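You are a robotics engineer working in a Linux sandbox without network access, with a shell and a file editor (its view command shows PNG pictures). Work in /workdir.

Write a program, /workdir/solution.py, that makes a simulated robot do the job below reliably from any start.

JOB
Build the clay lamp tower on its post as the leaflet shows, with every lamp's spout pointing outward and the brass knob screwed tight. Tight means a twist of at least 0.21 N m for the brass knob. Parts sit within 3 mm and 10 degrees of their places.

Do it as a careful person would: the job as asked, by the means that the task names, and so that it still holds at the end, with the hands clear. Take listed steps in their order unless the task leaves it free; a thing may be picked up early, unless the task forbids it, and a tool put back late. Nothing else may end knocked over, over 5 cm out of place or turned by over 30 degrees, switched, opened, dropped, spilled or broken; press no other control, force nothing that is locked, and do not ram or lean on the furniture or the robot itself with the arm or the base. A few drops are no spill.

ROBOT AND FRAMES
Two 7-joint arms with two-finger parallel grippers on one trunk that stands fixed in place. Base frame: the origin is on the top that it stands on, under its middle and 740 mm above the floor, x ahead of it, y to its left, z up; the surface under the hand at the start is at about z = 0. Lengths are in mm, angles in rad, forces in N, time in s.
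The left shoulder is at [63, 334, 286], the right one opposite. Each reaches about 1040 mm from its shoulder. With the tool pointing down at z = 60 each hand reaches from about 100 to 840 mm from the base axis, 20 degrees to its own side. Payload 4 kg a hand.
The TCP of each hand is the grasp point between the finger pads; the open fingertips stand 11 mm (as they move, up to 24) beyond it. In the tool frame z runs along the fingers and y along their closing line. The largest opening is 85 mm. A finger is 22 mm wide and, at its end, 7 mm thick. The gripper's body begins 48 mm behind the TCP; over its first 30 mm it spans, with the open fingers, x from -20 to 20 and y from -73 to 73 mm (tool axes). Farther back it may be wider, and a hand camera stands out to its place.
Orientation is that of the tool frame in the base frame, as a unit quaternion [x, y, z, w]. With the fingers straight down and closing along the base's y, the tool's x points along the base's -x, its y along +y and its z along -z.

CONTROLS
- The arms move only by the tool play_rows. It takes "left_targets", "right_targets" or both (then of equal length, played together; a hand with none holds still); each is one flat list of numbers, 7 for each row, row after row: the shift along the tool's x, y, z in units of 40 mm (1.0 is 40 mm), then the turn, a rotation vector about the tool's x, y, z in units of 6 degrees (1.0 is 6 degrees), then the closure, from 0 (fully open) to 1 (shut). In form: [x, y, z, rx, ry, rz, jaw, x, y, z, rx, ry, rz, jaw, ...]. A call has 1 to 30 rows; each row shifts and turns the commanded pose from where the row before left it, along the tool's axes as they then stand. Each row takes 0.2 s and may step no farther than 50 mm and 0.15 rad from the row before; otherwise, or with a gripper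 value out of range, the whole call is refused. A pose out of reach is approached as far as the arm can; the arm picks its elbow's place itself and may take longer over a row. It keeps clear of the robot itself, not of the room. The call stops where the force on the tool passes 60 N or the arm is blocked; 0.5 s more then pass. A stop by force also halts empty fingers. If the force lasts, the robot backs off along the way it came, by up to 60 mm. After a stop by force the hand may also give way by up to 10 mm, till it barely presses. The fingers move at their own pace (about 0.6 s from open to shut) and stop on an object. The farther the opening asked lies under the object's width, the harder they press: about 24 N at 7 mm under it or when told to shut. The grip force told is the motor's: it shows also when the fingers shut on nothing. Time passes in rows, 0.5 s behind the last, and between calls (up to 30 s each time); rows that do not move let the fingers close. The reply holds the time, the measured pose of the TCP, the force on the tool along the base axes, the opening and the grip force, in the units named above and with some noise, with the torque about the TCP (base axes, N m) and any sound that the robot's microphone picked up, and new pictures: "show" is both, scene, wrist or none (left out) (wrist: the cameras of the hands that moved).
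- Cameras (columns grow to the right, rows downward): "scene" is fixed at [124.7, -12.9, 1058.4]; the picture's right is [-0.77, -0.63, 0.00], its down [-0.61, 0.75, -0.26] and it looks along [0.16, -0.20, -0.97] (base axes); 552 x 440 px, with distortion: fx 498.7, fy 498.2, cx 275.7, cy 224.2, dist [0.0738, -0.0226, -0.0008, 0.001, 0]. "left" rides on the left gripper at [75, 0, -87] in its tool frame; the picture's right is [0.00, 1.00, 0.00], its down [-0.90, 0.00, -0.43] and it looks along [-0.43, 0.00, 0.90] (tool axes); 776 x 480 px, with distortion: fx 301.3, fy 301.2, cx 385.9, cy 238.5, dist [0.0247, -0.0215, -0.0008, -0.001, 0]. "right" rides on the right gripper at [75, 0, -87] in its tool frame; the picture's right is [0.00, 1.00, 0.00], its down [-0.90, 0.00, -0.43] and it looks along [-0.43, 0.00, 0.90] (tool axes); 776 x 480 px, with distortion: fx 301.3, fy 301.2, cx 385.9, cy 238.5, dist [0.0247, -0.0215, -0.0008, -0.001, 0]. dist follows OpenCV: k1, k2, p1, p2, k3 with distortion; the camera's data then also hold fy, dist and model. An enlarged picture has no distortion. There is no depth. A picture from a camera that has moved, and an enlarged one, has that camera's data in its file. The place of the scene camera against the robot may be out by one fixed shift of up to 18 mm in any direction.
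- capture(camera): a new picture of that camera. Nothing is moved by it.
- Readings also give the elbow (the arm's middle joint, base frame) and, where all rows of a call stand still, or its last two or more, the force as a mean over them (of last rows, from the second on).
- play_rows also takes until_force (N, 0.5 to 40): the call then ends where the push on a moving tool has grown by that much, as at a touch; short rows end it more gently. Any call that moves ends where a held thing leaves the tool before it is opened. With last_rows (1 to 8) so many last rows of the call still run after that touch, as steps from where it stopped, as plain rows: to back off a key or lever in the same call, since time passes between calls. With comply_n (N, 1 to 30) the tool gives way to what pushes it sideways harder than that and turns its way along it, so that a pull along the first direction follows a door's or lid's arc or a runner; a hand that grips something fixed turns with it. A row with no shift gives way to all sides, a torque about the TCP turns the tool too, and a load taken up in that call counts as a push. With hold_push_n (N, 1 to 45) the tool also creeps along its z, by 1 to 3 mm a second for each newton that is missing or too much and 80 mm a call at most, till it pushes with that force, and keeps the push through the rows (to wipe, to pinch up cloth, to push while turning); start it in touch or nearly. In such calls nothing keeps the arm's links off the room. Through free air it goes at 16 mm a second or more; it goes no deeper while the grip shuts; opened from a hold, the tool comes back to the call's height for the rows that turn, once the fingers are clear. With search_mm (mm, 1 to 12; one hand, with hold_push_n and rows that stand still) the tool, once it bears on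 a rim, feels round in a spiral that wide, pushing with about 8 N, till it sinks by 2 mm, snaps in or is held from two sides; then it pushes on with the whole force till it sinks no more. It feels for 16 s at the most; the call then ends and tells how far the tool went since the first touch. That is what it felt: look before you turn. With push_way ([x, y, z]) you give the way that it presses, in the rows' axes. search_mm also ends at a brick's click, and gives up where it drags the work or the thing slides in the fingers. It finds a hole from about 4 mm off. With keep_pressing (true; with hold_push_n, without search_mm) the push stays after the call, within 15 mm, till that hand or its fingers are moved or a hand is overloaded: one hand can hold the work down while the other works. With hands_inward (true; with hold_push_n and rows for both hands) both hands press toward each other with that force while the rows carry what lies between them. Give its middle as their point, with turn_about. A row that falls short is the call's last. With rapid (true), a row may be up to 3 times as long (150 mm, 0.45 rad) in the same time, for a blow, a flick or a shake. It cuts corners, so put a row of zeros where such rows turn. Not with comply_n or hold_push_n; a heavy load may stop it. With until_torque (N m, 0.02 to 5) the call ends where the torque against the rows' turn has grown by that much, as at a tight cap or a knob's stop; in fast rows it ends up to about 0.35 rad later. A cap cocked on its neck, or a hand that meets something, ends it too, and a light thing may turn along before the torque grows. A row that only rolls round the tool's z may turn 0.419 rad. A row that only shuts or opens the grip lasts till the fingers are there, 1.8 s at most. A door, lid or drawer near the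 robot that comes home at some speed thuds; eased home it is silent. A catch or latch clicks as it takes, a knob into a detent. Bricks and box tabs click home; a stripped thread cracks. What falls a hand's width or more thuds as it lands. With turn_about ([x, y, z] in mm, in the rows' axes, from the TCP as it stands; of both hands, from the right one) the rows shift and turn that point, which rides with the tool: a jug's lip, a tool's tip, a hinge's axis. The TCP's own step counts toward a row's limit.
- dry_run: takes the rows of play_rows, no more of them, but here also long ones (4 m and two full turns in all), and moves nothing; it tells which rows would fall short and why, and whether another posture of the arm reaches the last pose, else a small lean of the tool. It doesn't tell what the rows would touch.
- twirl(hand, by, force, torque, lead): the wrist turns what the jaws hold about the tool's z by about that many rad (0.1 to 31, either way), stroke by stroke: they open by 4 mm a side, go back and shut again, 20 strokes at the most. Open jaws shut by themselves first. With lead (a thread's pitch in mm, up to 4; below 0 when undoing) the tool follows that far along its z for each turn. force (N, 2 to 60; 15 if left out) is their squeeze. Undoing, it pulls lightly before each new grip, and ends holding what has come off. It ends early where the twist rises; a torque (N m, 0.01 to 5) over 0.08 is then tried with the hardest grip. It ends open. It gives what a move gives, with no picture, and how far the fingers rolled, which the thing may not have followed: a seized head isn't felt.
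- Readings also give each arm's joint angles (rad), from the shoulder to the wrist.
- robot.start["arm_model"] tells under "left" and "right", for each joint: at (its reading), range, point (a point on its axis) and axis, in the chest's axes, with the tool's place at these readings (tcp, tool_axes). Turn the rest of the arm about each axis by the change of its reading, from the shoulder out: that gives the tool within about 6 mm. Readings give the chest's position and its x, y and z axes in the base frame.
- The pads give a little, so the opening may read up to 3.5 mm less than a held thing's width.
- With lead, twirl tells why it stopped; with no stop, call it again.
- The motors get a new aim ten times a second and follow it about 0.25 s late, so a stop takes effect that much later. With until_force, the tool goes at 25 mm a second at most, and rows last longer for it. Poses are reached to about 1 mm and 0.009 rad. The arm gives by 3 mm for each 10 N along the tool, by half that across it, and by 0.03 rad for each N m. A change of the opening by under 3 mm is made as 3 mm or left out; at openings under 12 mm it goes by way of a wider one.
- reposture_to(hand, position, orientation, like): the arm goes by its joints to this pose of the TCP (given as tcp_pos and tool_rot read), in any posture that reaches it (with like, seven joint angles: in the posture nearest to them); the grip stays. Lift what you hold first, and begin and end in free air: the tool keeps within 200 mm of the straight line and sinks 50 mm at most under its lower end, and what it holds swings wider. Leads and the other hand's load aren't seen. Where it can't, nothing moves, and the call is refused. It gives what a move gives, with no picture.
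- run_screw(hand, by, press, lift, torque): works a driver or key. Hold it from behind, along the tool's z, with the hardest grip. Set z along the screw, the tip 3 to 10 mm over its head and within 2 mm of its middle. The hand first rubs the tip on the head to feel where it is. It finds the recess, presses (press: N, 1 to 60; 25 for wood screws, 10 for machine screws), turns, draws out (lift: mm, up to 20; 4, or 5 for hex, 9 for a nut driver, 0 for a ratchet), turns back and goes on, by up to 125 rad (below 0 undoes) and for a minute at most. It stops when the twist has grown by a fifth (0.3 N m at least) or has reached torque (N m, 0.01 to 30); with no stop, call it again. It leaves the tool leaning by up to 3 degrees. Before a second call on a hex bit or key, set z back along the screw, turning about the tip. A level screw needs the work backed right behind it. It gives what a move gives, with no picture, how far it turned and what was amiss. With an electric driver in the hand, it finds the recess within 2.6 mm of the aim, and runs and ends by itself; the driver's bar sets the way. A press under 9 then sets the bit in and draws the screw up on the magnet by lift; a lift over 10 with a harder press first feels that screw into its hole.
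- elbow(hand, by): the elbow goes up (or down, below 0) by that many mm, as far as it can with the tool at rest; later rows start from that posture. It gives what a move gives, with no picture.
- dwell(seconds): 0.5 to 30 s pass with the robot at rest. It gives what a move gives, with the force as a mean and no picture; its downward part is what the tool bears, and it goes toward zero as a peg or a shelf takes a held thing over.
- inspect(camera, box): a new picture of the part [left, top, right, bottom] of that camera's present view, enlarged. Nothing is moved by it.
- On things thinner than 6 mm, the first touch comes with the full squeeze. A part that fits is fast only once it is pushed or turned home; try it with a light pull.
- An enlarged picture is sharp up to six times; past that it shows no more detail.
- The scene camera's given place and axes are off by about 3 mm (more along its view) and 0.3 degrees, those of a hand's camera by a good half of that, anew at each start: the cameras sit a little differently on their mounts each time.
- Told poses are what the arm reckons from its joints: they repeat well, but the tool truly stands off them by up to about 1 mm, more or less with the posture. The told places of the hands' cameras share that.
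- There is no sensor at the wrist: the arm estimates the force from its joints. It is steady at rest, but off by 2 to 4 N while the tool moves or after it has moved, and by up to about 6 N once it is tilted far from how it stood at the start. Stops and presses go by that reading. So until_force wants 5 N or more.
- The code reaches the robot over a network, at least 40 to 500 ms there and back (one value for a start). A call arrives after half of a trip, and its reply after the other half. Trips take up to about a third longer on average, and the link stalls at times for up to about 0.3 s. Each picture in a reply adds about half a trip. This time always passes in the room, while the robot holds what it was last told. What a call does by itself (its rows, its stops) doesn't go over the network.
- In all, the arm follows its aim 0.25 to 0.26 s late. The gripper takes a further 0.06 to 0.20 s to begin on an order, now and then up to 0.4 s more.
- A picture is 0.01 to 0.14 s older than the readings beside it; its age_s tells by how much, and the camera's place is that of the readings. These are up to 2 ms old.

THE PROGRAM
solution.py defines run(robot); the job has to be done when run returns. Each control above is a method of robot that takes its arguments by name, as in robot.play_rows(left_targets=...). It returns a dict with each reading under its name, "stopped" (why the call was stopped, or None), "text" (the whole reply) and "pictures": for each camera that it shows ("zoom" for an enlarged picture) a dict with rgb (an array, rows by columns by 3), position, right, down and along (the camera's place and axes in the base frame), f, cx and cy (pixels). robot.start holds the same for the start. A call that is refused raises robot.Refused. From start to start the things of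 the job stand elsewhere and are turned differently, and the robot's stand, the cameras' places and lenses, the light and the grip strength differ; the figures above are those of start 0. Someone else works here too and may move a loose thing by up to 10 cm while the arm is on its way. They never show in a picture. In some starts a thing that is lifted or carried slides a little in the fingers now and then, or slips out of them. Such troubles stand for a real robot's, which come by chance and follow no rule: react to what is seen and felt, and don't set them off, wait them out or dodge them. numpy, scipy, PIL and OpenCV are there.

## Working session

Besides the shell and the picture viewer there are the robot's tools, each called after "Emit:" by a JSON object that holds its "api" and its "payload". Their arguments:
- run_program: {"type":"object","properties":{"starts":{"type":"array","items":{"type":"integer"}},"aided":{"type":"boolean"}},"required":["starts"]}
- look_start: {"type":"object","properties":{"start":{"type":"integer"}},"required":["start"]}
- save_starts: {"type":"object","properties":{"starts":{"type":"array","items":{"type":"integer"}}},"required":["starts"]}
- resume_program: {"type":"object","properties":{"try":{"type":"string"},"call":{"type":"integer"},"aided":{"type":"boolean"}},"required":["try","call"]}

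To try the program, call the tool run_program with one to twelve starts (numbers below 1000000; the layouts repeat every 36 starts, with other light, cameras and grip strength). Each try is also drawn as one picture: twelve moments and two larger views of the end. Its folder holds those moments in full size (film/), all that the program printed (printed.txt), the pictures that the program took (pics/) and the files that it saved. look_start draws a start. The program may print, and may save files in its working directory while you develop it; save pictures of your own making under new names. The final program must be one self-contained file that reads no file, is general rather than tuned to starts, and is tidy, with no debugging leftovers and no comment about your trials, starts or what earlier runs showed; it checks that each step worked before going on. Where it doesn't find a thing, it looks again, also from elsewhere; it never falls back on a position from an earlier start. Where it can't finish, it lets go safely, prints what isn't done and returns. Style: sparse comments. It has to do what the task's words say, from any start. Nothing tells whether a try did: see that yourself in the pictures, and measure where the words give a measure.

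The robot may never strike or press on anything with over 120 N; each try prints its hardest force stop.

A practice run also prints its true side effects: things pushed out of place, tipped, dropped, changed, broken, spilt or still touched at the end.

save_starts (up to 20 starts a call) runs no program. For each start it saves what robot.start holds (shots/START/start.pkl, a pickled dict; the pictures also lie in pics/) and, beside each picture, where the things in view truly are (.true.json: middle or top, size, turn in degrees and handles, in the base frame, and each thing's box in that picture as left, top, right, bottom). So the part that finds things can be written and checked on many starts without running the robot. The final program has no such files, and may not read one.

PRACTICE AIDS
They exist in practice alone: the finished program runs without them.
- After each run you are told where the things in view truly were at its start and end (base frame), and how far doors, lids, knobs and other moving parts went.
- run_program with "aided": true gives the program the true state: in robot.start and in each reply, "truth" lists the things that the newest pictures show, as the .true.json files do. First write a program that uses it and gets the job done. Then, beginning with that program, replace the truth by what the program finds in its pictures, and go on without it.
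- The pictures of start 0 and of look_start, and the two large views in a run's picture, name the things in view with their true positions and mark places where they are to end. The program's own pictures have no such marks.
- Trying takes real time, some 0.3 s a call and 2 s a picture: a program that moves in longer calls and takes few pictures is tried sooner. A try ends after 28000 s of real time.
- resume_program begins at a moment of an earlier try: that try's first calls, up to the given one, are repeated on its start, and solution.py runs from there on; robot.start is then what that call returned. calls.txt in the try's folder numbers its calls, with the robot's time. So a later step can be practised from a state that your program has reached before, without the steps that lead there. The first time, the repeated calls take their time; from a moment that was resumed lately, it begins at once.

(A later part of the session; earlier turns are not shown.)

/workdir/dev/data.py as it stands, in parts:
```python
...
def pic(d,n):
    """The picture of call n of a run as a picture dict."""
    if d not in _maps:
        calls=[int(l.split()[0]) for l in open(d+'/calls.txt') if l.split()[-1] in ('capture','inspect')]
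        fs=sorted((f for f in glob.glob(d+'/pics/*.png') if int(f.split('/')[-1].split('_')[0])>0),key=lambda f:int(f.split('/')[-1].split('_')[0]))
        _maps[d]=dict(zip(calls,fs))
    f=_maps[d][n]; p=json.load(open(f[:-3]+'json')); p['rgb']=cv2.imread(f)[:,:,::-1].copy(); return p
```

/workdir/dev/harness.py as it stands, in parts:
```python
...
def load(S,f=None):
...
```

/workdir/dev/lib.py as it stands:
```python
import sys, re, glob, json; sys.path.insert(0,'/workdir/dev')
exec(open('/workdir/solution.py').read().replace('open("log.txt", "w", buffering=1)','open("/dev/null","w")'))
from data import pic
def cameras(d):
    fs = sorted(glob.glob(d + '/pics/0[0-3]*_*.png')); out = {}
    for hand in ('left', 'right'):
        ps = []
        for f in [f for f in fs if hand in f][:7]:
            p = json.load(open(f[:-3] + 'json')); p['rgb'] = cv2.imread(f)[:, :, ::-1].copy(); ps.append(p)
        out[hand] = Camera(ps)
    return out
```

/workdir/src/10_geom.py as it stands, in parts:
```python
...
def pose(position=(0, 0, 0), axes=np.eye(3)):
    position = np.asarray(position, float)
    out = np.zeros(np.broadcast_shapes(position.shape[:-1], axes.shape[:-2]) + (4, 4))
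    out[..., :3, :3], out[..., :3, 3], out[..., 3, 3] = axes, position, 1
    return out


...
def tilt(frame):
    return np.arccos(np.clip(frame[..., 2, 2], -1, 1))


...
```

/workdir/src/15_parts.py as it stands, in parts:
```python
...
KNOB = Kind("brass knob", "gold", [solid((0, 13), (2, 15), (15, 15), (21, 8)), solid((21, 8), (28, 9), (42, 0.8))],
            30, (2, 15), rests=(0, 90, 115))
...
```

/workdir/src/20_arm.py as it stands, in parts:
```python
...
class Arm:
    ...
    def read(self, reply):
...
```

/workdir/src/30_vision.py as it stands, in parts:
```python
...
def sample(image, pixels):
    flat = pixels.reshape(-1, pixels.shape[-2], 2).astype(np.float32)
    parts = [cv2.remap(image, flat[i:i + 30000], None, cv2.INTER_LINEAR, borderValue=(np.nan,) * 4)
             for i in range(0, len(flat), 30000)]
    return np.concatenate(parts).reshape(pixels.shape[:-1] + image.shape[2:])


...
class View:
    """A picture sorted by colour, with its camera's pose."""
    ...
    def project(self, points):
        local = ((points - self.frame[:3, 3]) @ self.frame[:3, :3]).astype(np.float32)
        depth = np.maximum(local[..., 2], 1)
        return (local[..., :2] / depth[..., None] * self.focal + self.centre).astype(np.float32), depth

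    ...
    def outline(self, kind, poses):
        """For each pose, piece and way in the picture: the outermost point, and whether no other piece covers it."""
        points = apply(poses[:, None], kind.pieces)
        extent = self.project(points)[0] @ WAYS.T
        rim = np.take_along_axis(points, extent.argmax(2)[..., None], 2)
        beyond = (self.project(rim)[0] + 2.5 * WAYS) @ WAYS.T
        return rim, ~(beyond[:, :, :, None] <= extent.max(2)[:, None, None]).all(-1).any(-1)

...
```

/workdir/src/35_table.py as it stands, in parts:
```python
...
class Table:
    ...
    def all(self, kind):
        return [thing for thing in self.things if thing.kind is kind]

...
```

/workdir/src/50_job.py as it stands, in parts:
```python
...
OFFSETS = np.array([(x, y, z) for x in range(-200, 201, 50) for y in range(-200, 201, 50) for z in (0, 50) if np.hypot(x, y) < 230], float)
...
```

View /workdir/runs/018_start22/film.png

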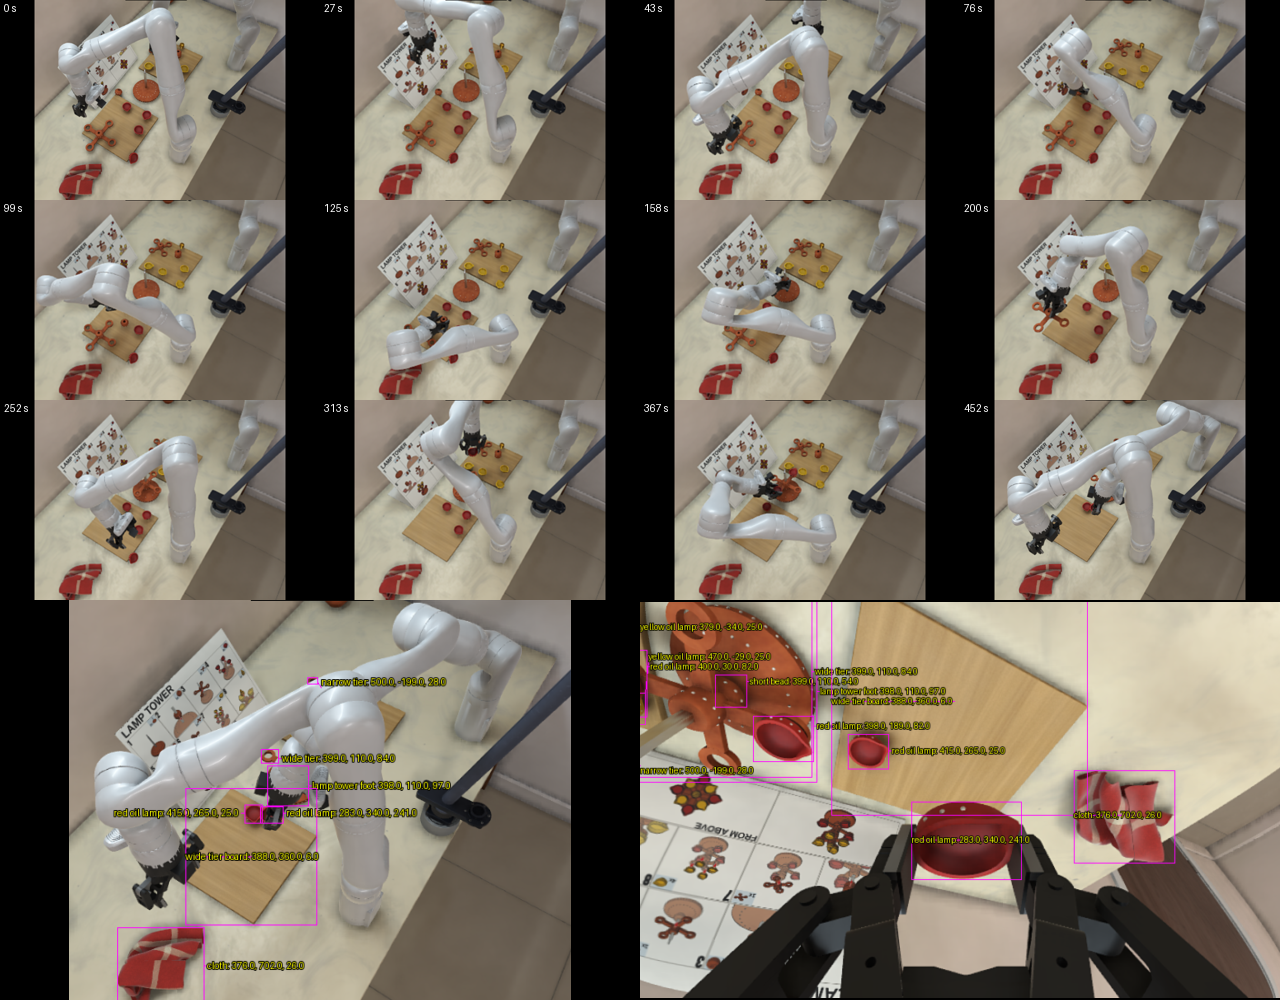

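```bash
cd /workdir && awk '$1>=540 && $1<=800' runs/018_start20/log.txt | cut -c1-190 | head -70
```

```text
  540    whole tower [ 1.4  0.2 -0.2] 0.6889916518338302
  540    still there? red lamp m0.45 n101 d[ 0.9  0.3 -0.4] r[ 0.3 -0.2 -0.5]
  540    still there? red lamp m0.71 n106 d[-0.2  0.5 -0.3] r[ 0.8 -0.2 -1.3]
  540    still there? red lamp m0.80 n82 d[ 0.7  0.2 -0. ] r[ 0.1 -0.3 -0.4]
  540    still there? red lamp m0.64 n96 d[-0.7  0.9 -0.9] r[-0.7 -0.7 -1.6]
  540 survey: 15 things; offsets [0.8 0.3 3.5] [-1.1  0.1  2.6] real 656
  540    off: yellow lamp [ 235.6 -512.4   17.9] err [-4.7  1.8 -4.3] tilt 55/51 dyaw 0.0
  546    look yellow lamp [0. 0. 0.]
  548    look yellow lamp [   0. -150.    0.]
  548    examine yellow lamp m0.30 n75 err [-0.9  2.5  1.4] tilt 52/51 dyaw 0.0 #504
  548 plan yellow lamp right cost 4.5 direct tilt 52 lean 48 az 150 z 33 | world slant 18 toward 166
  558    confirm d[-0.3  0.3  0.1] r[ 0. -0.  0.] yellow lamp m1.16 n31 err [-0.5  2.8  1.4] tilt 52/51 dyaw 0.0 #509
  562    confirm d[ 0.2 -0.   0. ] r[ 0. -0.  0.] yellow lamp m1.30 n26 err [-1.   2.5  1.3] tilt 52/51 dyaw 0.0 #512
  563    gripped 46.8 30.8 [-0.7 -0.5 -0.7] [-0.9 -0.8  1.4]
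  573    look narrow tier [-100.    0.    0.]
  573    tower d[-0.3 -1.1 -0.2] r-0.2 narrow tier m0.34 n77 err [-1.1 -1.7 -0.2] tilt 0/0 dyaw -0.3 #521
  575    follow 0.64 n900 d[0.2 0.7 3.6] r[-0.4  4.2  0.5] err [-3.9 -2.2  0.3] tilt 4/6 dyaw 41.4 #524
  576    follow 0.69 n900 d[0.2 0.1 0.5] r[-0.2 -0.7 -1.3] err [-3.9 -1.2  0.4] tilt 1/2 dyaw 40.1 #527
  580    over the mouth [-0.4  0.7 13.2] [-0.3 -0.1  0.1] [0.8 0.2 0.2]
  583    lowered [-0.4 -0.2 -0.1] [ 0.3 -0.3  0. ] [1.8 1.3 1.2] 46.8
  588    look yellow lamp [0. 0. 0.]
  588    verify d[-0.5 -0.4 -0.7] r[ 0.  -0.   3.5] yellow lamp m1.13 n31 err [-3.6 -1.9  0.8] tilt 0/0 dyaw 43.2 #539
  588 DONE yellow lamp real 709 rss 492
  593    look yellow lamp [0. 0. 0.]
  595    look yellow lamp [150.   0.   0.]
  595    examine yellow lamp m0.23 n64 err [-1.3 -0.1 -0.5] tilt 0/0 dyaw -0.3 #549
  595 plan yellow lamp right cost 1.5 direct tilt 0 lean -18 az 180 z 33 | world slant 18 toward -3
  602    confirm d[-0.4  0.   0.1] r[ 0. -0.  0.] yellow lamp m0.24 n32 err [-1.7 -0.1 -0.5] tilt 0/0 dyaw -0.3 #554
  605    confirm d[ 0.1 -0.1 -0. ] r[ 0. -0.  0.] yellow lamp m0.16 n27 err [-1.2 -0.  -0.5] tilt 0/0 dyaw -0.3 #557
  607    gripped 47.6 30.1 [-1.  -0.1  0.8] [0.  2.  0.4]
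  614    look narrow tier [50. 50. 50.]
  614    tower d[-0.4  0.2 -0.1] r0.9 narrow tier m0.81 n75 err [-1.5 -1.5 -0.1] tilt 0/0 dyaw -0.4 #566
  616    follow 0.73 n900 d[ 1.5 -0.2 -0.4] r[-0.4 -0.2  0.3] err [-1.  -1.1 -0.7] tilt 1/1 dyaw -0.1 #569
  620    over the mouth [-0.2 -0.  12.6] [-0.1 -0.1 -0.2] [0.1 0.7 0.6]
  623    lowered [-0.3  0.5  0.2] [-0.1 -0.1 -0.2] [0.4 1.1 0. ] 47.6
  628    look yellow lamp [  0. -50.   0.]
  628    verify d[ 0.6  0.8 -0.5] r[ 0.1 -0.5 -0.3] yellow lamp m0.19 n25 err [-0.7 -1.2  0.9] tilt 1/0 dyaw 0.3 #581
  628 DONE yellow lamp real 756 rss 492
  633    look yellow lamp [0. 0. 0.]
  635    look yellow lamp [   0. -150.    0.]
  635    examine yellow lamp m0.23 n64 err [-1.2 -0.4 -0.5] tilt 0/0 dyaw -0.4 #591
  635 plan yellow lamp right cost 3.8 direct tilt 0 lean 0 az 15 z 33 | world slant 0 toward 16
  641    confirm d[-0.3  0.  -0. ] r[-0. -0. -0.] yellow lamp m0.12 n32 err [-1.5 -0.5 -0.5] tilt 0/0 dyaw -0.4 #596
  645    confirm d[-0.2  0.1 -0. ] r[-0.  0.  0.] yellow lamp m0.14 n30 err [-1.3 -0.5 -0.5] tilt 0/0 dyaw -0.4 #599
  646    gripped 47.2 29.9 [-0.5 -0.5  0.2] [-1.5  0.   0.3]
  654    look narrow tier [   0. -100.    0.]
  654    tower d[ 0.3  0.7 -0.2] r-0.5 narrow tier m0.74 n87 err [-1.2 -0.8 -0.2] tilt 0/0 dyaw 0.1 #608
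  656    follow 0.63 n900 d[-0.2 -0.4 -0.6] r[-0.  -0.7 -0. ] err [-0.9 -1.4 -1. ] tilt 1/0 dyaw -0.9 #611
  660    over the mouth [-0.   0.3 12.9] [-0.   0.2  0. ] [-0.6  0.9  2.2]
  663    lowered [-0.2 -0.1 -0.3] [-0.1 -0.1  0. ] [0.1 0.2 0.5] 47.2
  668    look yellow lamp [0. 0. 0.]
  668    verify d[ 1.  -0.2 -0.4] r[ 0.1 -0.1  0.8] yellow lamp m0.14 n32 err [-1.3 -0.7  0.1] tilt 0/0 dyaw -0.1 #623
  668 DONE yellow lamp real 804 rss 492
  674    look yellow lamp [0. 0. 0.]
  676    look yellow lamp [150.   0.   0.]
  676    examine yellow lamp m0.26 n64 err [-1.9 -0.  -0.5] tilt 0/0 dyaw -0.2 #634
  676 plan yellow lamp right cost 2.0 direct tilt 0 lean 18 az 15 z 33 | world slant 18 toward 67
  682    confirm d[0.1 0.2 0. ] r[-0.  0.  0.] yellow lamp m0.11 n31 err [-1.7 -0.  -0.5] tilt 0/0 dyaw -0.2 #639
  686    confirm d[0.1 0.6 0. ] r[-0.  0.  0.] yellow lamp m0.09 n31 err [-1.3 -0.1 -0.5] tilt 0/0 dyaw -0.2 #642
  688    gripped 47.2 30.2 [-0.1 -0.6  0.3] [-0.6  0.6  2. ]
  697    look narrow tier [-150.    0.    0.]
  697    tower d[ 0.8 -0.4 -0.2] r-0.0 narrow tier m0.73 n95 err [-0.4 -1.1 -0.2] tilt 0/0 dyaw 0.1 #651
  699    follow 0.64 n900 d[ 0.4  1.  -0.6] r[-0.2 -1.5  0.6] err [-2.1 -0.8 -1. ] tilt 2/0 dyaw -0.2 #654
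  703    over the mouth [ 0.6  0.3 13.2] [ 0.3  0.1 -0. ] [-0.7  2.3 -1.4]
  706    lowered [0.1 0.4 0.5] [-0.1  0.4  0. ] [-3.3  2.5  2.1] 47.2
  711    look yellow lamp [0. 0. 0.]
  711    verify d[ 0.2 -0.4 -0.5] r[-0.2 -0.4  0.6] yellow lamp m0.15 n32 err [-1.1 -0.5  0.1] tilt 0/0 dyaw -0.3 #666
  711 DONE yellow lamp real 866 rss 492
  716    look brass knob [0. 0. 0.]
  717    look brass knob [  50. -150.    0.]
```

```bash
cd /workdir && cat dev/ov.py; python3 dev/ov.py runs/018_start20 'o_0504*' 'o_0509*' 'o_0512*' 'o_0539*' 'o_0581*'; awk '$1>=470 && $1<=540' runs/018_start20/log.txt | cut -c1-190 | head -20
```

```text
import sys, cv2, numpy as np, glob, os
# ov.py run pattern... : contact sheet of overlays
d = sys.argv[1]; fs = []
for p in sys.argv[2:]: fs += sorted(glob.glob(f"{d}/o_*{p}*.jpg"))
tiles = []
for f in fs:
    im = cv2.imread(f)
    if 'map' in f: im = cv2.resize(im, (600, 300))
    for i in range(im.shape[1] // 300):
        t = im[:, 300 * i:300 * i + 300].copy(); cv2.putText(t, os.path.basename(f)[2:-4], (3, 12), 0, 0.42, (255, 255, 255), 1); tiles.append(t)
cols = min(5, len(tiles))
while len(tiles) % cols: tiles.append(np.zeros((300, 300, 3), 'u1'))
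cv2.imwrite("my/a.png", np.vstack([np.hstack(tiles[i:i + cols]) for i in range(0, len(tiles), cols)]))
  474    lowered [ 0.4 -0.2 -0.1] [-0.1 -0.  -0.4] [0.6 0.1 7.8] 36.8
  480    look narrow tier [0. 0. 0.]
  480    verify d[ 0.2 -0.2 -0.3] r[ 0.2 -0.3 -0.4] narrow tier m0.22 n79 err [-2.  -1.  -0.3] tilt 0/0 dyaw -0.4 #440
  480 DONE narrow tier real 605 rss 492
  488    look yellow lamp [0. 0. 0.]
  490    look yellow lamp [150.   0.   0.]
  490    examine yellow lamp m0.33 n83 err [-1.3  4.   1.1] tilt 52/51 dyaw 0.0 #451
  490 plan yellow lamp right cost 3.9 direct tilt 52 lean 63 az 150 z 30 | world slant 13 toward 176
  497    confirm d[-0.3 -0.6 -0.1] r[ 0.   0.  -0.1] yellow lamp m1.06 n27 err [-1.   3.4  1.1] tilt 52/51 dyaw 0.0 #456
  501    confirm d[ 0.4 -1.  -0. ] r[ 0.   0.  -0.1] yellow lamp m2.01 n19 err [-1.7  3.   1.1] tilt 52/51 dyaw 0.0 #459
  501 TROUBLE the yellow lamp has been moved
  540    whole tower [ 1.4  0.2 -0.2] 0.6889916518338302
  540    still there? red lamp m0.45 n101 d[ 0.9  0.3 -0.4] r[ 0.3 -0.2 -0.5]
  540    still there? red lamp m0.71 n106 d[-0.2  0.5 -0.3] r[ 0.8 -0.2 -1.3]
  540    still there? red lamp m0.80 n82 d[ 0.7  0.2 -0. ] r[ 0.1 -0.3 -0.4]
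  540    still there? red lamp m0.64 n96 d[-0.7  0.9 -0.9] r[-0.7 -0.7 -1.6]
  540 survey: 15 things; offsets [0.8 0.3 3.5] [-1.1  0.1  2.6] real 656
  540    off: yellow lamp [ 235.6 -512.4   17.9] err [-4.7  1.8 -4.3] tilt 55/51 dyaw 0.0Traceback (most recent call last):
  File "/workdir/dev/ov.py", line 12, in <module>
    while len(tiles) % cols: tiles.append(np.zeros((300, 300, 3), 'u1'))
          ~~~~~~~~~~~^~~~~~
ZeroDivisionError: integer modulo by zero
```

View /workdir/my/a.png

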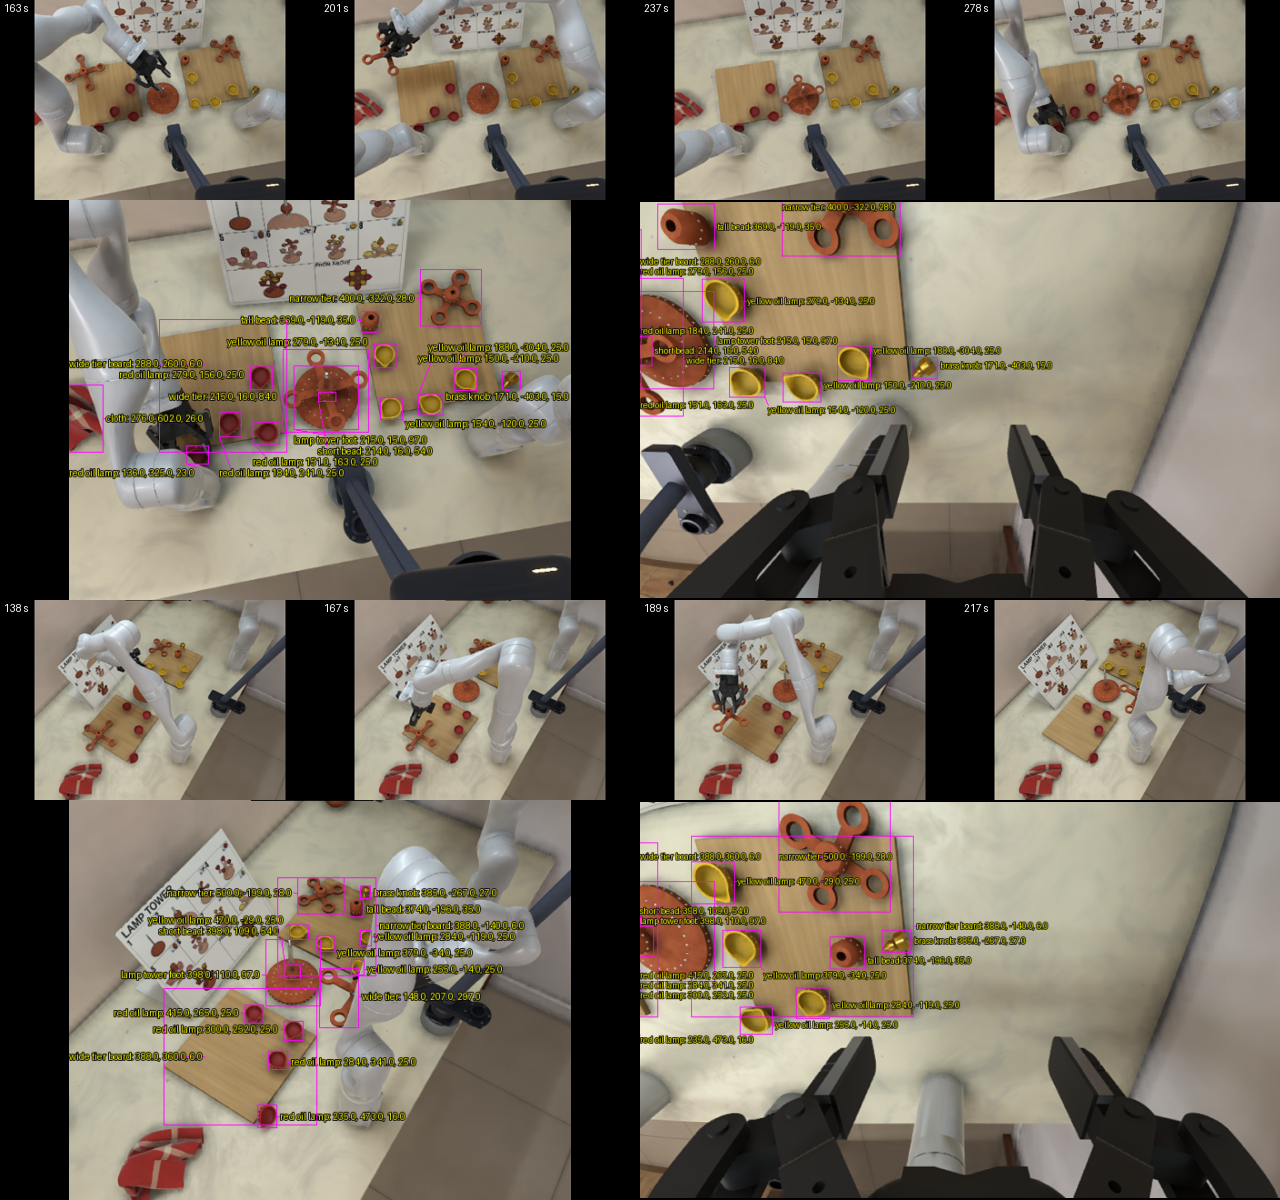

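```bash
cd /workdir && python3 dev/ov.py runs/018_start20 0451 0456 0459 0504 0509 0512 0539 0581
```

```text
(no output)
```

View /workdir/my/a.png

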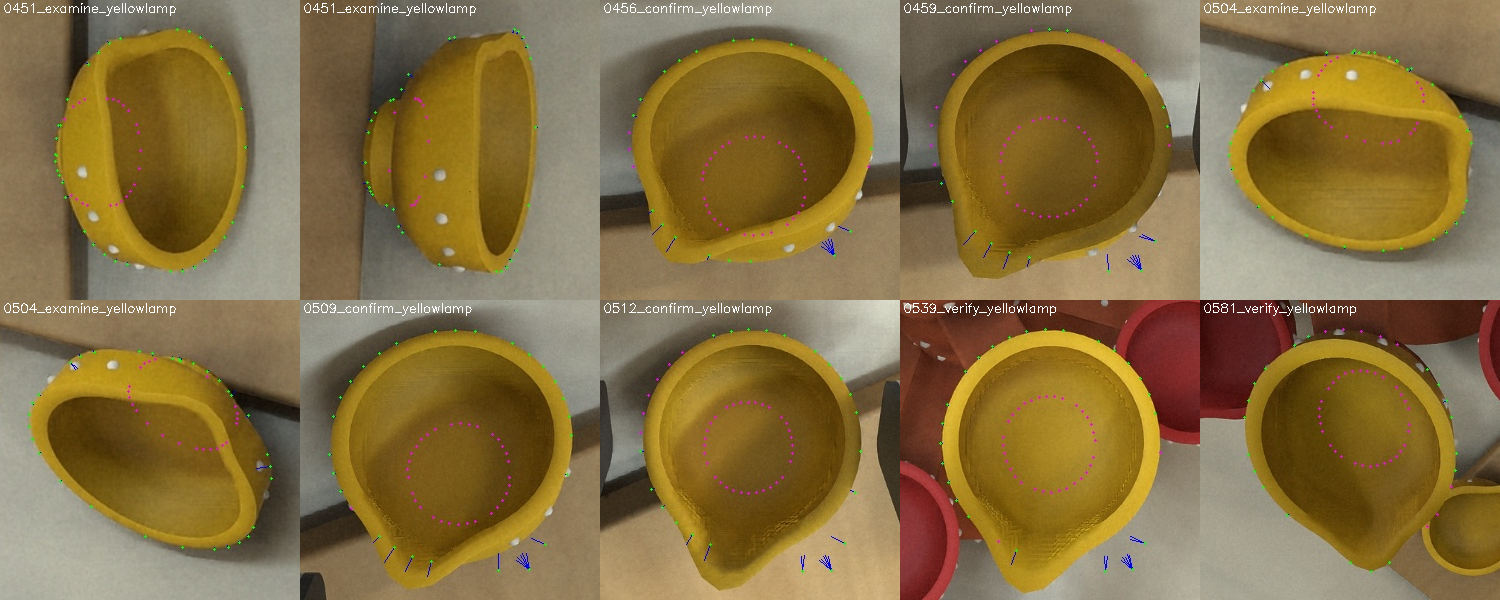

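```bash
cd /workdir && awk '$1>=715' runs/018_start20/log.txt | grep -E "examine|plan|set down|TROUBLE|gripped|follow|lowered|DONE" | cut -c1-170 | head -50; for s in 8 17 18 19 23; do echo == $s; grep -B3 -A0 TROUBLE runs/018_start$s/log.txt | cut -c1-170 | head -24; done
```

```text
  717    examine brass knob m0.48 n90 err [-1.7 -0.8  0.3] tilt 114/114 dyaw 0.0 #676
  723 plan brass knob right cost 7.6 SHIFT w30 tilt 114 lean 105 az 15 z -0 | world slant 17 toward -9
  733    gripped 30.0 38.0 [ 0.5 -0.1  0.3] [-0.5  0.9  1.2]
  738    follow 0.72 n900 d[-2.5 -0.1 -0.3] r[-0.5  0.7 -2.5] err [-1.7  0.3  0.3] tilt 113/114 dyaw 0.0 #692
  741    set down at [ 380.  -448.9   25.3] tilt 69
  741    follow 0.50 n900 d[-1.1 -0.5  0.3] r[ 0.2 -4.  -2.7] err [-1.  -1.1 -0.8] tilt 74/74 dyaw 0.0 #695
  749    lowered [-0.1 -0.2 -0.3] [-0.1 -0.1 -0.2] [-1.   1.2  0.4] 29.3
  763    examine brass knob m0.22 n86 err [-1.4 -0.3  0.3] tilt 114/115 dyaw 0.0 #714
  763 plan brass knob right cost 4.8 SHIFT w30 tilt 114 lean 105 az 0 z 4 | world slant 9 toward 68
  775    gripped 30.0 38.2 [ 0.4 -0.2  0.7] [0.7 0.3 1. ]
  779    follow 0.77 n900 d[-0.4 -0.7  0.1] r[ 0.2  0.  -0.6] err [-1.6 -0.7 -0.8] tilt 114/115 dyaw 0.0 #726
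  782    set down at [ 381.2 -447.3   23.5] tilt 57
  782    follow 0.61 n900 d[0.8 0.2 0.1] r[-0.3 -0.  -0.6] err [-0.6 -0.1 -0.9] tilt 57/58 dyaw 0.0 #729
  790    lowered [-0.2 -0.8 -1. ] [0.2 0.2 0.1] [-3.   0.4  1.5] 30.0
  805    examine brass knob m0.20 n89 err [-1.1 -0.   0.3] tilt 114/115 dyaw 0.0 #748
  805 plan brass knob right cost 4.8 SHIFT w30 tilt 114 lean 105 az 0 z 4 | world slant 9 toward 60
  817    gripped 29.5 38.2 [0.7 0.7 0.2] [-1.3  1.3 -0.1]
  821    follow 0.73 n900 d[-0.8 -0.8 -0.1] r[-0.1 -0.6 -1. ] err [-2.  -1.7 -1.1] tilt 115/115 dyaw 0.0 #760
  824    set down at [ 381.  -447.4   23.7] tilt 58
  824    follow 0.58 n900 d[1.2 0.2 0.6] r[-0.2  0.4 -1.1] err [-0.5 -0.3 -0.5] tilt 58/58 dyaw 0.0 #763
  832    lowered [-0.8  0.4 -0.3] [ 0.  -0.2 -0.2] [-2.8  0.5  1.7] 29.5
  846    examine brass knob m0.20 n87 err [-1.  -0.8  0.2] tilt 114/115 dyaw 0.0 #782
  846 plan brass knob right cost 4.8 SHIFT w30 tilt 114 lean 105 az 0 z 4 | world slant 9 toward 63
  858    gripped 29.5 38.1 [ 0.4 -0.4  0.3] [-0.6  0.8 -0.2]
  862    follow 0.76 n900 d[-0.6 -0.4  0. ] r[ 0.1 -0.8 -0.7] err [-1.7 -0.9 -0.2] tilt 115/115 dyaw 0.0 #794
  865    set down at [ 381.2 -447.5   23.7] tilt 58
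  865    follow 0.60 n900 d[ 0.7 -0.1  0.9] r[-0.7  0.8  0.8] err [-1.2  0.1 -0.3] tilt 58/58 dyaw 0.0 #797
  873    lowered [ 0.9 -0.2 -0.8] [-0.   0.1  0.1] [-2.8 -0.2  0.6] 29.5
  888    examine brass knob m0.18 n88 err [-1.7 -0.5  0.3] tilt 114/115 dyaw 0.0 #816
  888 plan brass knob right cost 4.9 SHIFT w30 tilt 114 lean 105 az 0 z 4 | world slant 9 toward 65
  900    gripped 29.5 38.4 [0.2 0.1 1.1] [-0.3  0.2  1.4]
  904    follow 0.79 n900 d[-0.1 -0.8 -0.2] r[ 0.5 -0.3 -1.1] err [-1.8 -0.9 -0.3] tilt 114/115 dyaw 0.0 #828
  908    set down at [ 381.3 -447.4   23.6] tilt 57
  908    follow 0.61 n900 d[0.8 0.5 0.6] r[-0.3  0.8 -0.5] err [-0.7 -0.5 -0.6] tilt 57/58 dyaw 0.0 #831
  917    lowered [ 0.1 -0.5 -0.1] [ 0.1 -0.  -0. ] [0.4 0.  1.4] 29.5
  922 TROUBLE the brass knob would not go into its place
  969    examine brass knob m0.24 n89 err [-1.4 -0.5  0.3] tilt 114/115 dyaw 0.0 #887
  969 plan brass knob right cost 4.7 SHIFT w30 tilt 114 lean 90 az 0 z 11 | world slant 24 toward 33
  981    gripped 29.5 38.8 [0.2 0.1 0.5] [0.6 0.1 1.7]
  985    follow 0.75 n900 d[ 0.3 -0.2  0.1] r[-0.2  0.4  0.6] err [-1.4 -0.7  0.5] tilt 113/115 dyaw 0.0 #899
  992    set down at [ 399.9 -422.1   20.7] tilt 42
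  992    follow 0.55 n900 d[-0.9  0.4  1.3] r[-0.3 -1.2  1.8] err [-1.5 -0.2 -1. ] tilt 43/43 dyaw 0.0 #902
 1000    lowered [ 0.2  0.6 -0.7] [-0.1  0.1  0.1] [0.3 0.9 0.8] 29.5
 1015    examine brass knob m0.63 n69 err [-2.3 -0.8 -0. ] tilt 0/0 dyaw 0.0 #921
 1015 plan brass knob right cost 1.5 direct tilt 0 lean 0 az 120 z 28 | world slant 0 toward -20
 1028    gripped 29.5 38.2 [0.4 0.2 0.2] [-0.6  1.1  1.4]
 1039    follow 0.71 n900 d[ 0.2  0.2 -0.2] r[-0.3  0.2  0.2] err [-1.3 -0.6  0.2] tilt 0/0 dyaw 0.0 #944
 1046    lowered [-0.4 -0.   0.8] [-0.  -0.  -0.1] [0.1 0.4 1.1] 29.5
 1051 DONE brass knob real 1269 rss 492
== 8
  252    no reach left 384 1 1 [-0.6 -0.2  0.3  1.9  0.   1.3  0.8]
  252    no reach right 384 1 1 [-0.5 -0.2  0.1  2.   0.   1.4  0.6]
  252    no reach left 384 2 1 [-0.6 -0.2  0.3  1.9  0.   1.3  0.8]
  252 TROUBLE there is no way to take the red lamp
--
  306    no reach left 384 2 1 [-0.7 -0.1  0.2  1.9  0.   1.3  0.8]
  306    no reach left 384 2 1 [-0.7 -0.1  0.2  1.9  0.   1.3  0.8]
  310    no reach left 384 2 1 [-0.7 -0.1  0.2  1.9  0.   1.3  0.8]
  310 TROUBLE there is no way to take the red lamp
--
  426    no reach left 384 1 0 [-0.6 -0.2  0.3  1.9  0.   1.4  0.8]
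  426    no reach left 384 2 1 [-0.6 -0.2  0.3  1.9  0.   1.4  0.8]
  430    no reach left 384 2 1 [-0.6 -0.2  0.3  1.9  0.   1.4  0.8]
  430 TROUBLE there is no way to take the red lamp
--
  489    no reach left 384 1 0 [-0.5 -0.2  0.3  1.9  0.1  1.3  0.8]
  489    no reach left 384 2 1 [-0.5 -0.2  0.3  1.9  0.1  1.3  0.8]
  493    no reach left 384 2 1 [-0.5 -0.2  0.3  1.9  0.1  1.3  0.8]
  493 TROUBLE there is no way to take the red lamp
== 17
  706    examine brass knob m0.52 n56 err [-0.5  1.1 -0. ] tilt 0/0 dyaw 0.0 #612
  706 plan brass knob right cost 1.4 direct tilt 0 lean 0 az -15 z 28 | world slant 0 toward -38
  713    confirm d[1.2 0.1 0. ] r[ 0. -0.  0.] brass knob m3.00 n38 err [-60.6 -19.7  -0. ] tilt 0/0 dyaw 0.0 #617
  713 TROUBLE the brass knob has been moved
== 18
  646    look brass knob [0. 0. 0.]
  648    look brass knob [150.   0.   0.]
  648    examine brass knob m1.64 n44 err [-3.1  4.1  8. ] tilt 56/115 dyaw 0.0 #583
  648 TROUBLE the brass knob is not where it was
== 19
  717 plan yellow lamp right cost 1.8 direct tilt 0 lean -18 az 180 z 33 | world slant 18 toward 17
  724    confirm d[-0.3  0.3  0.1] r[ 0. -0.  0.] yellow lamp m0.27 n32 err [ 0.4  0.  -0.5] tilt 0/0 dyaw 0.4 #530
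  728    confirm d[-1.4  1.9  0.5] r[0. 0. 0.] yellow lamp m2.98 n26 err [-89.3 -33.9  -0.5] tilt 0/0 dyaw 1.4 #533
  728 TROUBLE the yellow lamp has been moved
== 23
  436 plan red lamp right cost 1.8 direct tilt 0 lean 0 az -135 z 33 | world slant 0 toward 75
  444    confirm d[0.2 0.2 0. ] r[-0. -0. -0.] red lamp m0.29 n32 err [ 0.4 -1.4 -0.5] tilt 0/0 dyaw 0.0 #281
  449    confirm d[-1.   0.1  0. ] r[ 0.   0.  -0.1] red lamp m2.98 n32 err [-46.9  76.5  -0.5] tilt 0/0 dyaw -5.9 #284
  449 TROUBLE the red lamp has been moved
```

```bash
cd /workdir && awk '$1>=640' runs/018_start18/log.txt | grep -E "examine|plan|set down|TROUBLE|off:|DONE" | cut -c1-170 | head; python3 dev/ov.py runs/018_start18 0583; grep -h "set down at" -A12 runs/01[5-8]_*/log.txt | grep -E "set down at|examine" | awk '/set down/{t=$NF; next} t!=""{print t, $0; t=""}' | awk '{print $4,$5,"set",$1,"->",$(NF-3)}' | sort | uniq -c
```

```text
  640 DONE yellow lamp real 759 rss 492
  648    examine brass knob m1.64 n44 err [-3.1  4.1  8. ] tilt 56/115 dyaw 0.0 #583
  648 TROUBLE the brass knob is not where it was
  696    examine brass knob m0.33 n52 err [0.4 0.7 0.5] tilt 114/115 dyaw 0.0 #628
  699 plan brass knob right cost 6.7 SHIFT w30 tilt 114 lean 105 az 15 z -2 | world slant 17 toward -28
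  719    set down at [ 379.8 -450.3   26.8] tilt 86
  740    examine brass knob m0.26 n88 err [ 0.1 -0.2  0.2] tilt 114/115 dyaw 0.0 #664
  740 plan brass knob right cost 4.6 SHIFT w30 tilt 114 lean 90 az 0 z 11 | world slant 24 toward 55
  760    set down at [ 383.  -444.2   20.7] tilt 42
  783    examine brass knob m0.54 n67 err [ 0.1 -0.1 -0. ] tilt 0/0 dyaw 0.0 #698
      3 brass knob set 0 -> 0/0
      1 brass knob set 1 -> 0/0
      2 brass knob set 15 -> 0/0
      1 brass knob set 25 -> 0/0
      2 brass knob set 33 -> 0/0
      2 brass knob set 41 -> 0/0
      4 brass knob set 42 -> 0/0
      1 brass knob set 45 -> 0/0
      1 brass knob set 49 -> 0/0
      1 brass knob set 50 -> 0/0
      1 brass knob set 54 -> 114/114
      1 brass knob set 55 -> 114/115
      1 brass knob set 56 -> 114/115
      2 brass knob set 57 -> 114/115
      3 brass knob set 58 -> 114/115
      1 brass knob set 69 -> 114/115
      1 brass knob set 70 -> 114/115
      1 brass knob set 77 -> 114/115
      1 brass knob set 86 -> 114/115
      2 brass knob set 90 -> 90/90
      1 brass knob set 91 -> 90/90
      8 red lamp set 0 -> 0/0
      1 red lamp set 14 -> 0/0
      1 red lamp set 57 -> 0/0
      2 short bead set 0 -> 0/0
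      1 short bead set 1 -> 0/0
      1 short bead set 1 -> 0/2
      2 short bead set 180 -> 0/0
      1 tall bead set 0 -> 0/0
      1 tall bead set 123 -> 89/90
      1 wide tier set 0 -> 0/0
      4 yellow lamp set 0 -> 0/0
      1 yellow lamp set 1 -> 0/0
```

View /workdir/my/a.png

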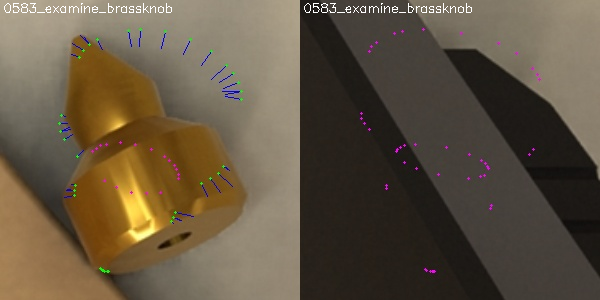

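```bash
cd /workdir && sed -n '570,584p' runs/018_start18/calls.txt | cut -c1-100; ls runs/018_start18/pics | awk -F_ '$1>=125 && $1<=260' | grep png | tr '\n' ' ' | cut -c1-1500; cat dev/data.py | head -20
```

```text
570 638.2 s capture
571 638.5 s dry_run
572 639.7 s play_rows
573 639.8 s inspect
574 640.0 s dry_run
575 641.0 s play_rows
576 644.7 s play_rows
577 644.8 s capture
578 645.1 s dry_run
579 646.1 s play_rows
580 646.2 s inspect
581 646.4 s dry_run
582 648.1 s play_rows
583 648.2 s inspect
584 649.5 s dwell
129_zoom.png 132_zoom.png 139_right.png 142_zoom.png 146_zoom.png 149_zoom.png 160_right.png 164_zoom.png 169_right.png 172_zoom.png 176_zoom.png 181_zoom.png 185_zoom.png 191_right.png 194_zoom.png 198_zoom.png 208_right.png 211_zoom.png 215_right.png 218_zoom.png 221_zoom.png 227_zoom.png 230_zoom.png 237_right.png 240_zoom.png 243_zoom.png 253_right.png 256_zoom.png 260_right.png 
import pickle,glob,cv2,json,numpy as np
def survey(d):
    ps=pickle.load(open(d+'/survey.pkl','rb'))
    fs=sorted(f for f in glob.glob(d+'/pics/*.png') if not f.split('/')[-1].startswith('000'))
    truth={}
    for p,f in zip(ps,fs):
        p['rgb']=cv2.imread(f)[:,:,::-1].copy()
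        for t in p['truth']: truth[(t['name'],tuple(t['centre']))]=t
    return ps,list(truth.values())
_maps={}
def pic(d,n):
    """The picture of call n of a run as a picture dict."""
    if d not in _maps:
        calls=[int(l.split()[0]) for l in open(d+'/calls.txt') if l.split()[-1] in ('capture','inspect')]
        fs=sorted((f for f in glob.glob(d+'/pics/*.png') if int(f.split('/')[-1].split('_')[0])>0),key=lambda f:int(f.split('/')[-1].split('_')[0]))
        _maps[d]=dict(zip(calls,fs))
    f=_maps[d][n]; p=json.load(open(f[:-3]+'json')); p['rgb']=cv2.imread(f)[:,:,::-1].copy(); return p
```

```bash
cd /workdir && cat > /tmp/t.py <<'EOF'
exec(open('/workdir/dev/lib.py').read())
d='runs/018_start18'
cam=cameras(d)
p=pic(d,577); print(p['position'],p['along'])
v=View(cam['right'],p); im=np.clip(v.rgb[:,:,::-1],0,255).astype('u1').copy(); im[v.hidden]=im[v.hidden]//2+np.array([100,0,0],'u1')
for n in (580,583): print(pic(d,n)['position'])
cv2.imwrite('my/a.png',im)
EOF
python3 /tmp/t.py; grep "off:" runs/018_start18/log.txt
```

```text
[375.1, -567.3, 369.3] [-0.1034, 0.1019, -0.9894]
[375.3, -567.3, 369.1]
[525.2, -568.3, 368.8]
```

View /workdir/my/a.png

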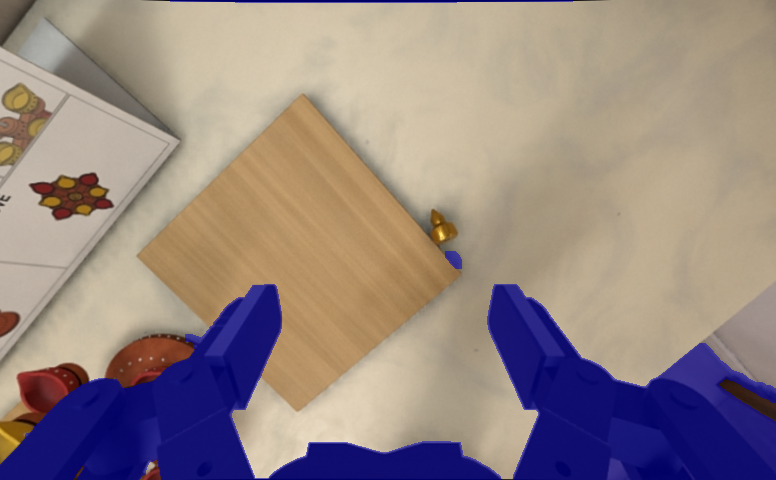

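```bash
cd /workdir && cat > /tmp/t.py <<'EOF'
exec(open('/workdir/dev/harness.py').read())
d='runs/018_start18'
cam=cameras(d)
job=load(18,sorted(glob.glob(d+'/state_*'))[-4]); thing=job.table.all(KNOB)[0]; print(thing.middle, np.degrees(tilt(thing.pose)))
wide=View(cam['right'],pic(d,577))
rim, bare = wide.outline(thing.kind, thing.pose[None])
px=wide.project(rim[bare] - OFFSETS[:, None])[0]
score = np.nan_to_num(sample((~wide.hidden).astype(np.float32), px)).mean(1)
for o,s,p in zip(OFFSETS,score,px):
    if o[2]==0 and o[1]==0: print(o,s,p.mean(0))
EOF
python3 /tmp/t.py; ls runs/018_start18/state*
```

```text
[ 374.  -568.3   25.9] 92.78960100872958
[-200.    0.    0.] 1.0 [250.6  56.9]
[-150.    0.    0.] 1.0 [286.   92.5]
[-100.    0.    0.] 1.0 [320.2 127. ]
[-50.   0.   0.] 1.0 [353.4 160.4]
[0. 0. 0.] 1.0 [385.5 192.8]
[50.  0.  0.] 1.0 [416.7 224.2]
[100.   0.   0.] 0.8269231 [446.9 254.6]
[150.   0.   0.] 1.0 [476.3 284.2]
[200.   0.   0.] 0.12789212 [504.8 312.9]
runs/018_start18/state_0053.pkl
runs/018_start18/state_0104.pkl
runs/018_start18/state_0151.pkl
runs/018_start18/state_0193.pkl
runs/018_start18/state_0235.pkl
runs/018_start18/state_0277.pkl
runs/018_start18/state_0319.pkl
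runs/018_start18/state_0368.pkl
runs/018_start18/state_0414.pkl
runs/018_start18/state_0457.pkl
runs/018_start18/state_0499.pkl
runs/018_start18/state_0541.pkl
runs/018_start18/state_0628.pkl
runs/018_start18/state_0664.pkl
runs/018_start18/state_0698.pkl
```

```bash
cd /workdir && awk '$1>=225 && $1<=800' runs/018_start8/log.txt | grep -E "examine|plan|set down|TROUBLE|gripped|DONE|stopped|retrace" | cut -c1-170 | head -40; ls runs/018_start8/state*
```

```text
  228 DONE wide tier real 300 rss 493
  238    examine red lamp m0.52 n83 err [-1.1  1.1 -0.1] tilt 56/53 dyaw 0.0 #183
  252 TROUBLE there is no way to take the red lamp
  297    examine red lamp m0.51 n78 err [-1.2  0.2  0.5] tilt 55/53 dyaw 0.0 #230
  310 TROUBLE there is no way to take the red lamp
  356    examine red lamp m0.16 n64 err [-0.7  1.5 -0.5] tilt 0/0 dyaw 0.1 #277
  363 plan red lamp right cost 1.9 direct tilt 0 lean 0 az 45 z 33 | world slant 0 toward 124
  378    gripped 47.6 18.1 [ 0.1  0.3 -0.5] [-0.1 -0.1  2.4]
  402 DONE red lamp real 475 rss 493
  415    examine red lamp m0.36 n78 err [-1.8  0.5  0.8] tilt 56/53 dyaw 0.0 #325
  430 TROUBLE there is no way to take the red lamp
  478    examine red lamp m0.37 n78 err [-1.9  0.6  0.8] tilt 56/53 dyaw 0.0 #376
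  493 TROUBLE there is no way to take the red lamp
  542    examine red lamp m0.27 n64 err [-0.6  1.7 -0.5] tilt 0/0 dyaw -0.4 #425
  548 plan red lamp right cost 2.4 direct tilt 0 lean 0 az -135 z 33 | world slant 0 toward 25
  563    gripped 47.6 17.5 [0.1 0.4 0.5] [0.5 0.5 1.8]
  587 DONE red lamp real 658 rss 493
  598    examine red lamp m0.35 n78 err [-1.8  0.5  0.7] tilt 56/53 dyaw 0.0 #470
  603 plan red lamp left cost 9.9 SHIFT w56 tilt 56 lean 105 az 90 z 16 | world slant 50 toward -174
  618    gripped 55.7 26.1 [0.4 0.3 1.4] [-1.3 -2.6  0.5]
  632    set down at [352.  221.6  23.3] tilt 57
  655    examine red lamp m0.26 n64 err [-0.2  0.7 -0.5] tilt 0/0 dyaw 0.0 #516
  655 plan red lamp left cost 1.7 direct tilt 0 lean -18 az 0 z 33 | world slant 18 toward 28
  667    gripped 47.6 17.9 [ 0.9 -0.6  0.1] [-3.8 -2.1  0.3]
  693 DONE red lamp real 768 rss 493
  703    examine red lamp m0.18 n54 err [-0.6  0.3 -0.5] tilt 0/0 dyaw -0.2 #559
  703 plan red lamp left cost 3.0 direct tilt 0 lean 0 az -135 z 33 | world slant 0 toward 35
  715    gripped 47.6 17.6 [0.5 0.5 0. ] [-2.   0.1  2.2]
  739 DONE red lamp real 817 rss 493
  746    examine tall bead m0.32 n64 err [-0.5  1.4 -0. ] tilt 0/0 dyaw 0.0 #601
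  746 plan tall bead left cost 2.2 direct tilt 0 lean 56 az -120 z 39 | world slant 56 toward -120
  762    gripped 39.2 20.3 [ 0.9  0.6 -0.2] [-3.  -1.6 -1. ]
  786    stopped: the force on the tool changed by as much as was asked; the c [223.   21.  139.2] [-3.5 -2.8  0.3] 39.2
  791 DONE tall bead real 890 rss 493
runs/018_start8/state_0051.pkl
runs/018_start8/state_0085.pkl
runs/018_start8/state_0136.pkl
runs/018_start8/state_0183.pkl
runs/018_start8/state_0230.pkl
runs/018_start8/state_0277.pkl
runs/018_start8/state_0325.pkl
runs/018_start8/state_0376.pkl
runs/018_start8/state_0425.pkl
runs/018_start8/state_0470.pkl
runs/018_start8/state_0516.pkl
runs/018_start8/state_0559.pkl
runs/018_start8/state_0601.pkl
runs/018_start8/state_0655.pkl
runs/018_start8/state_0701.pkl
runs/018_start8/state_0746.pkl
runs/018_start8/state_0788.pkl
runs/018_start8/state_0831.pkl
runs/018_start8/state_0874.pkl
runs/018_start8/state_0913.pkl
runs/018_start8/state_0949.pkl
```

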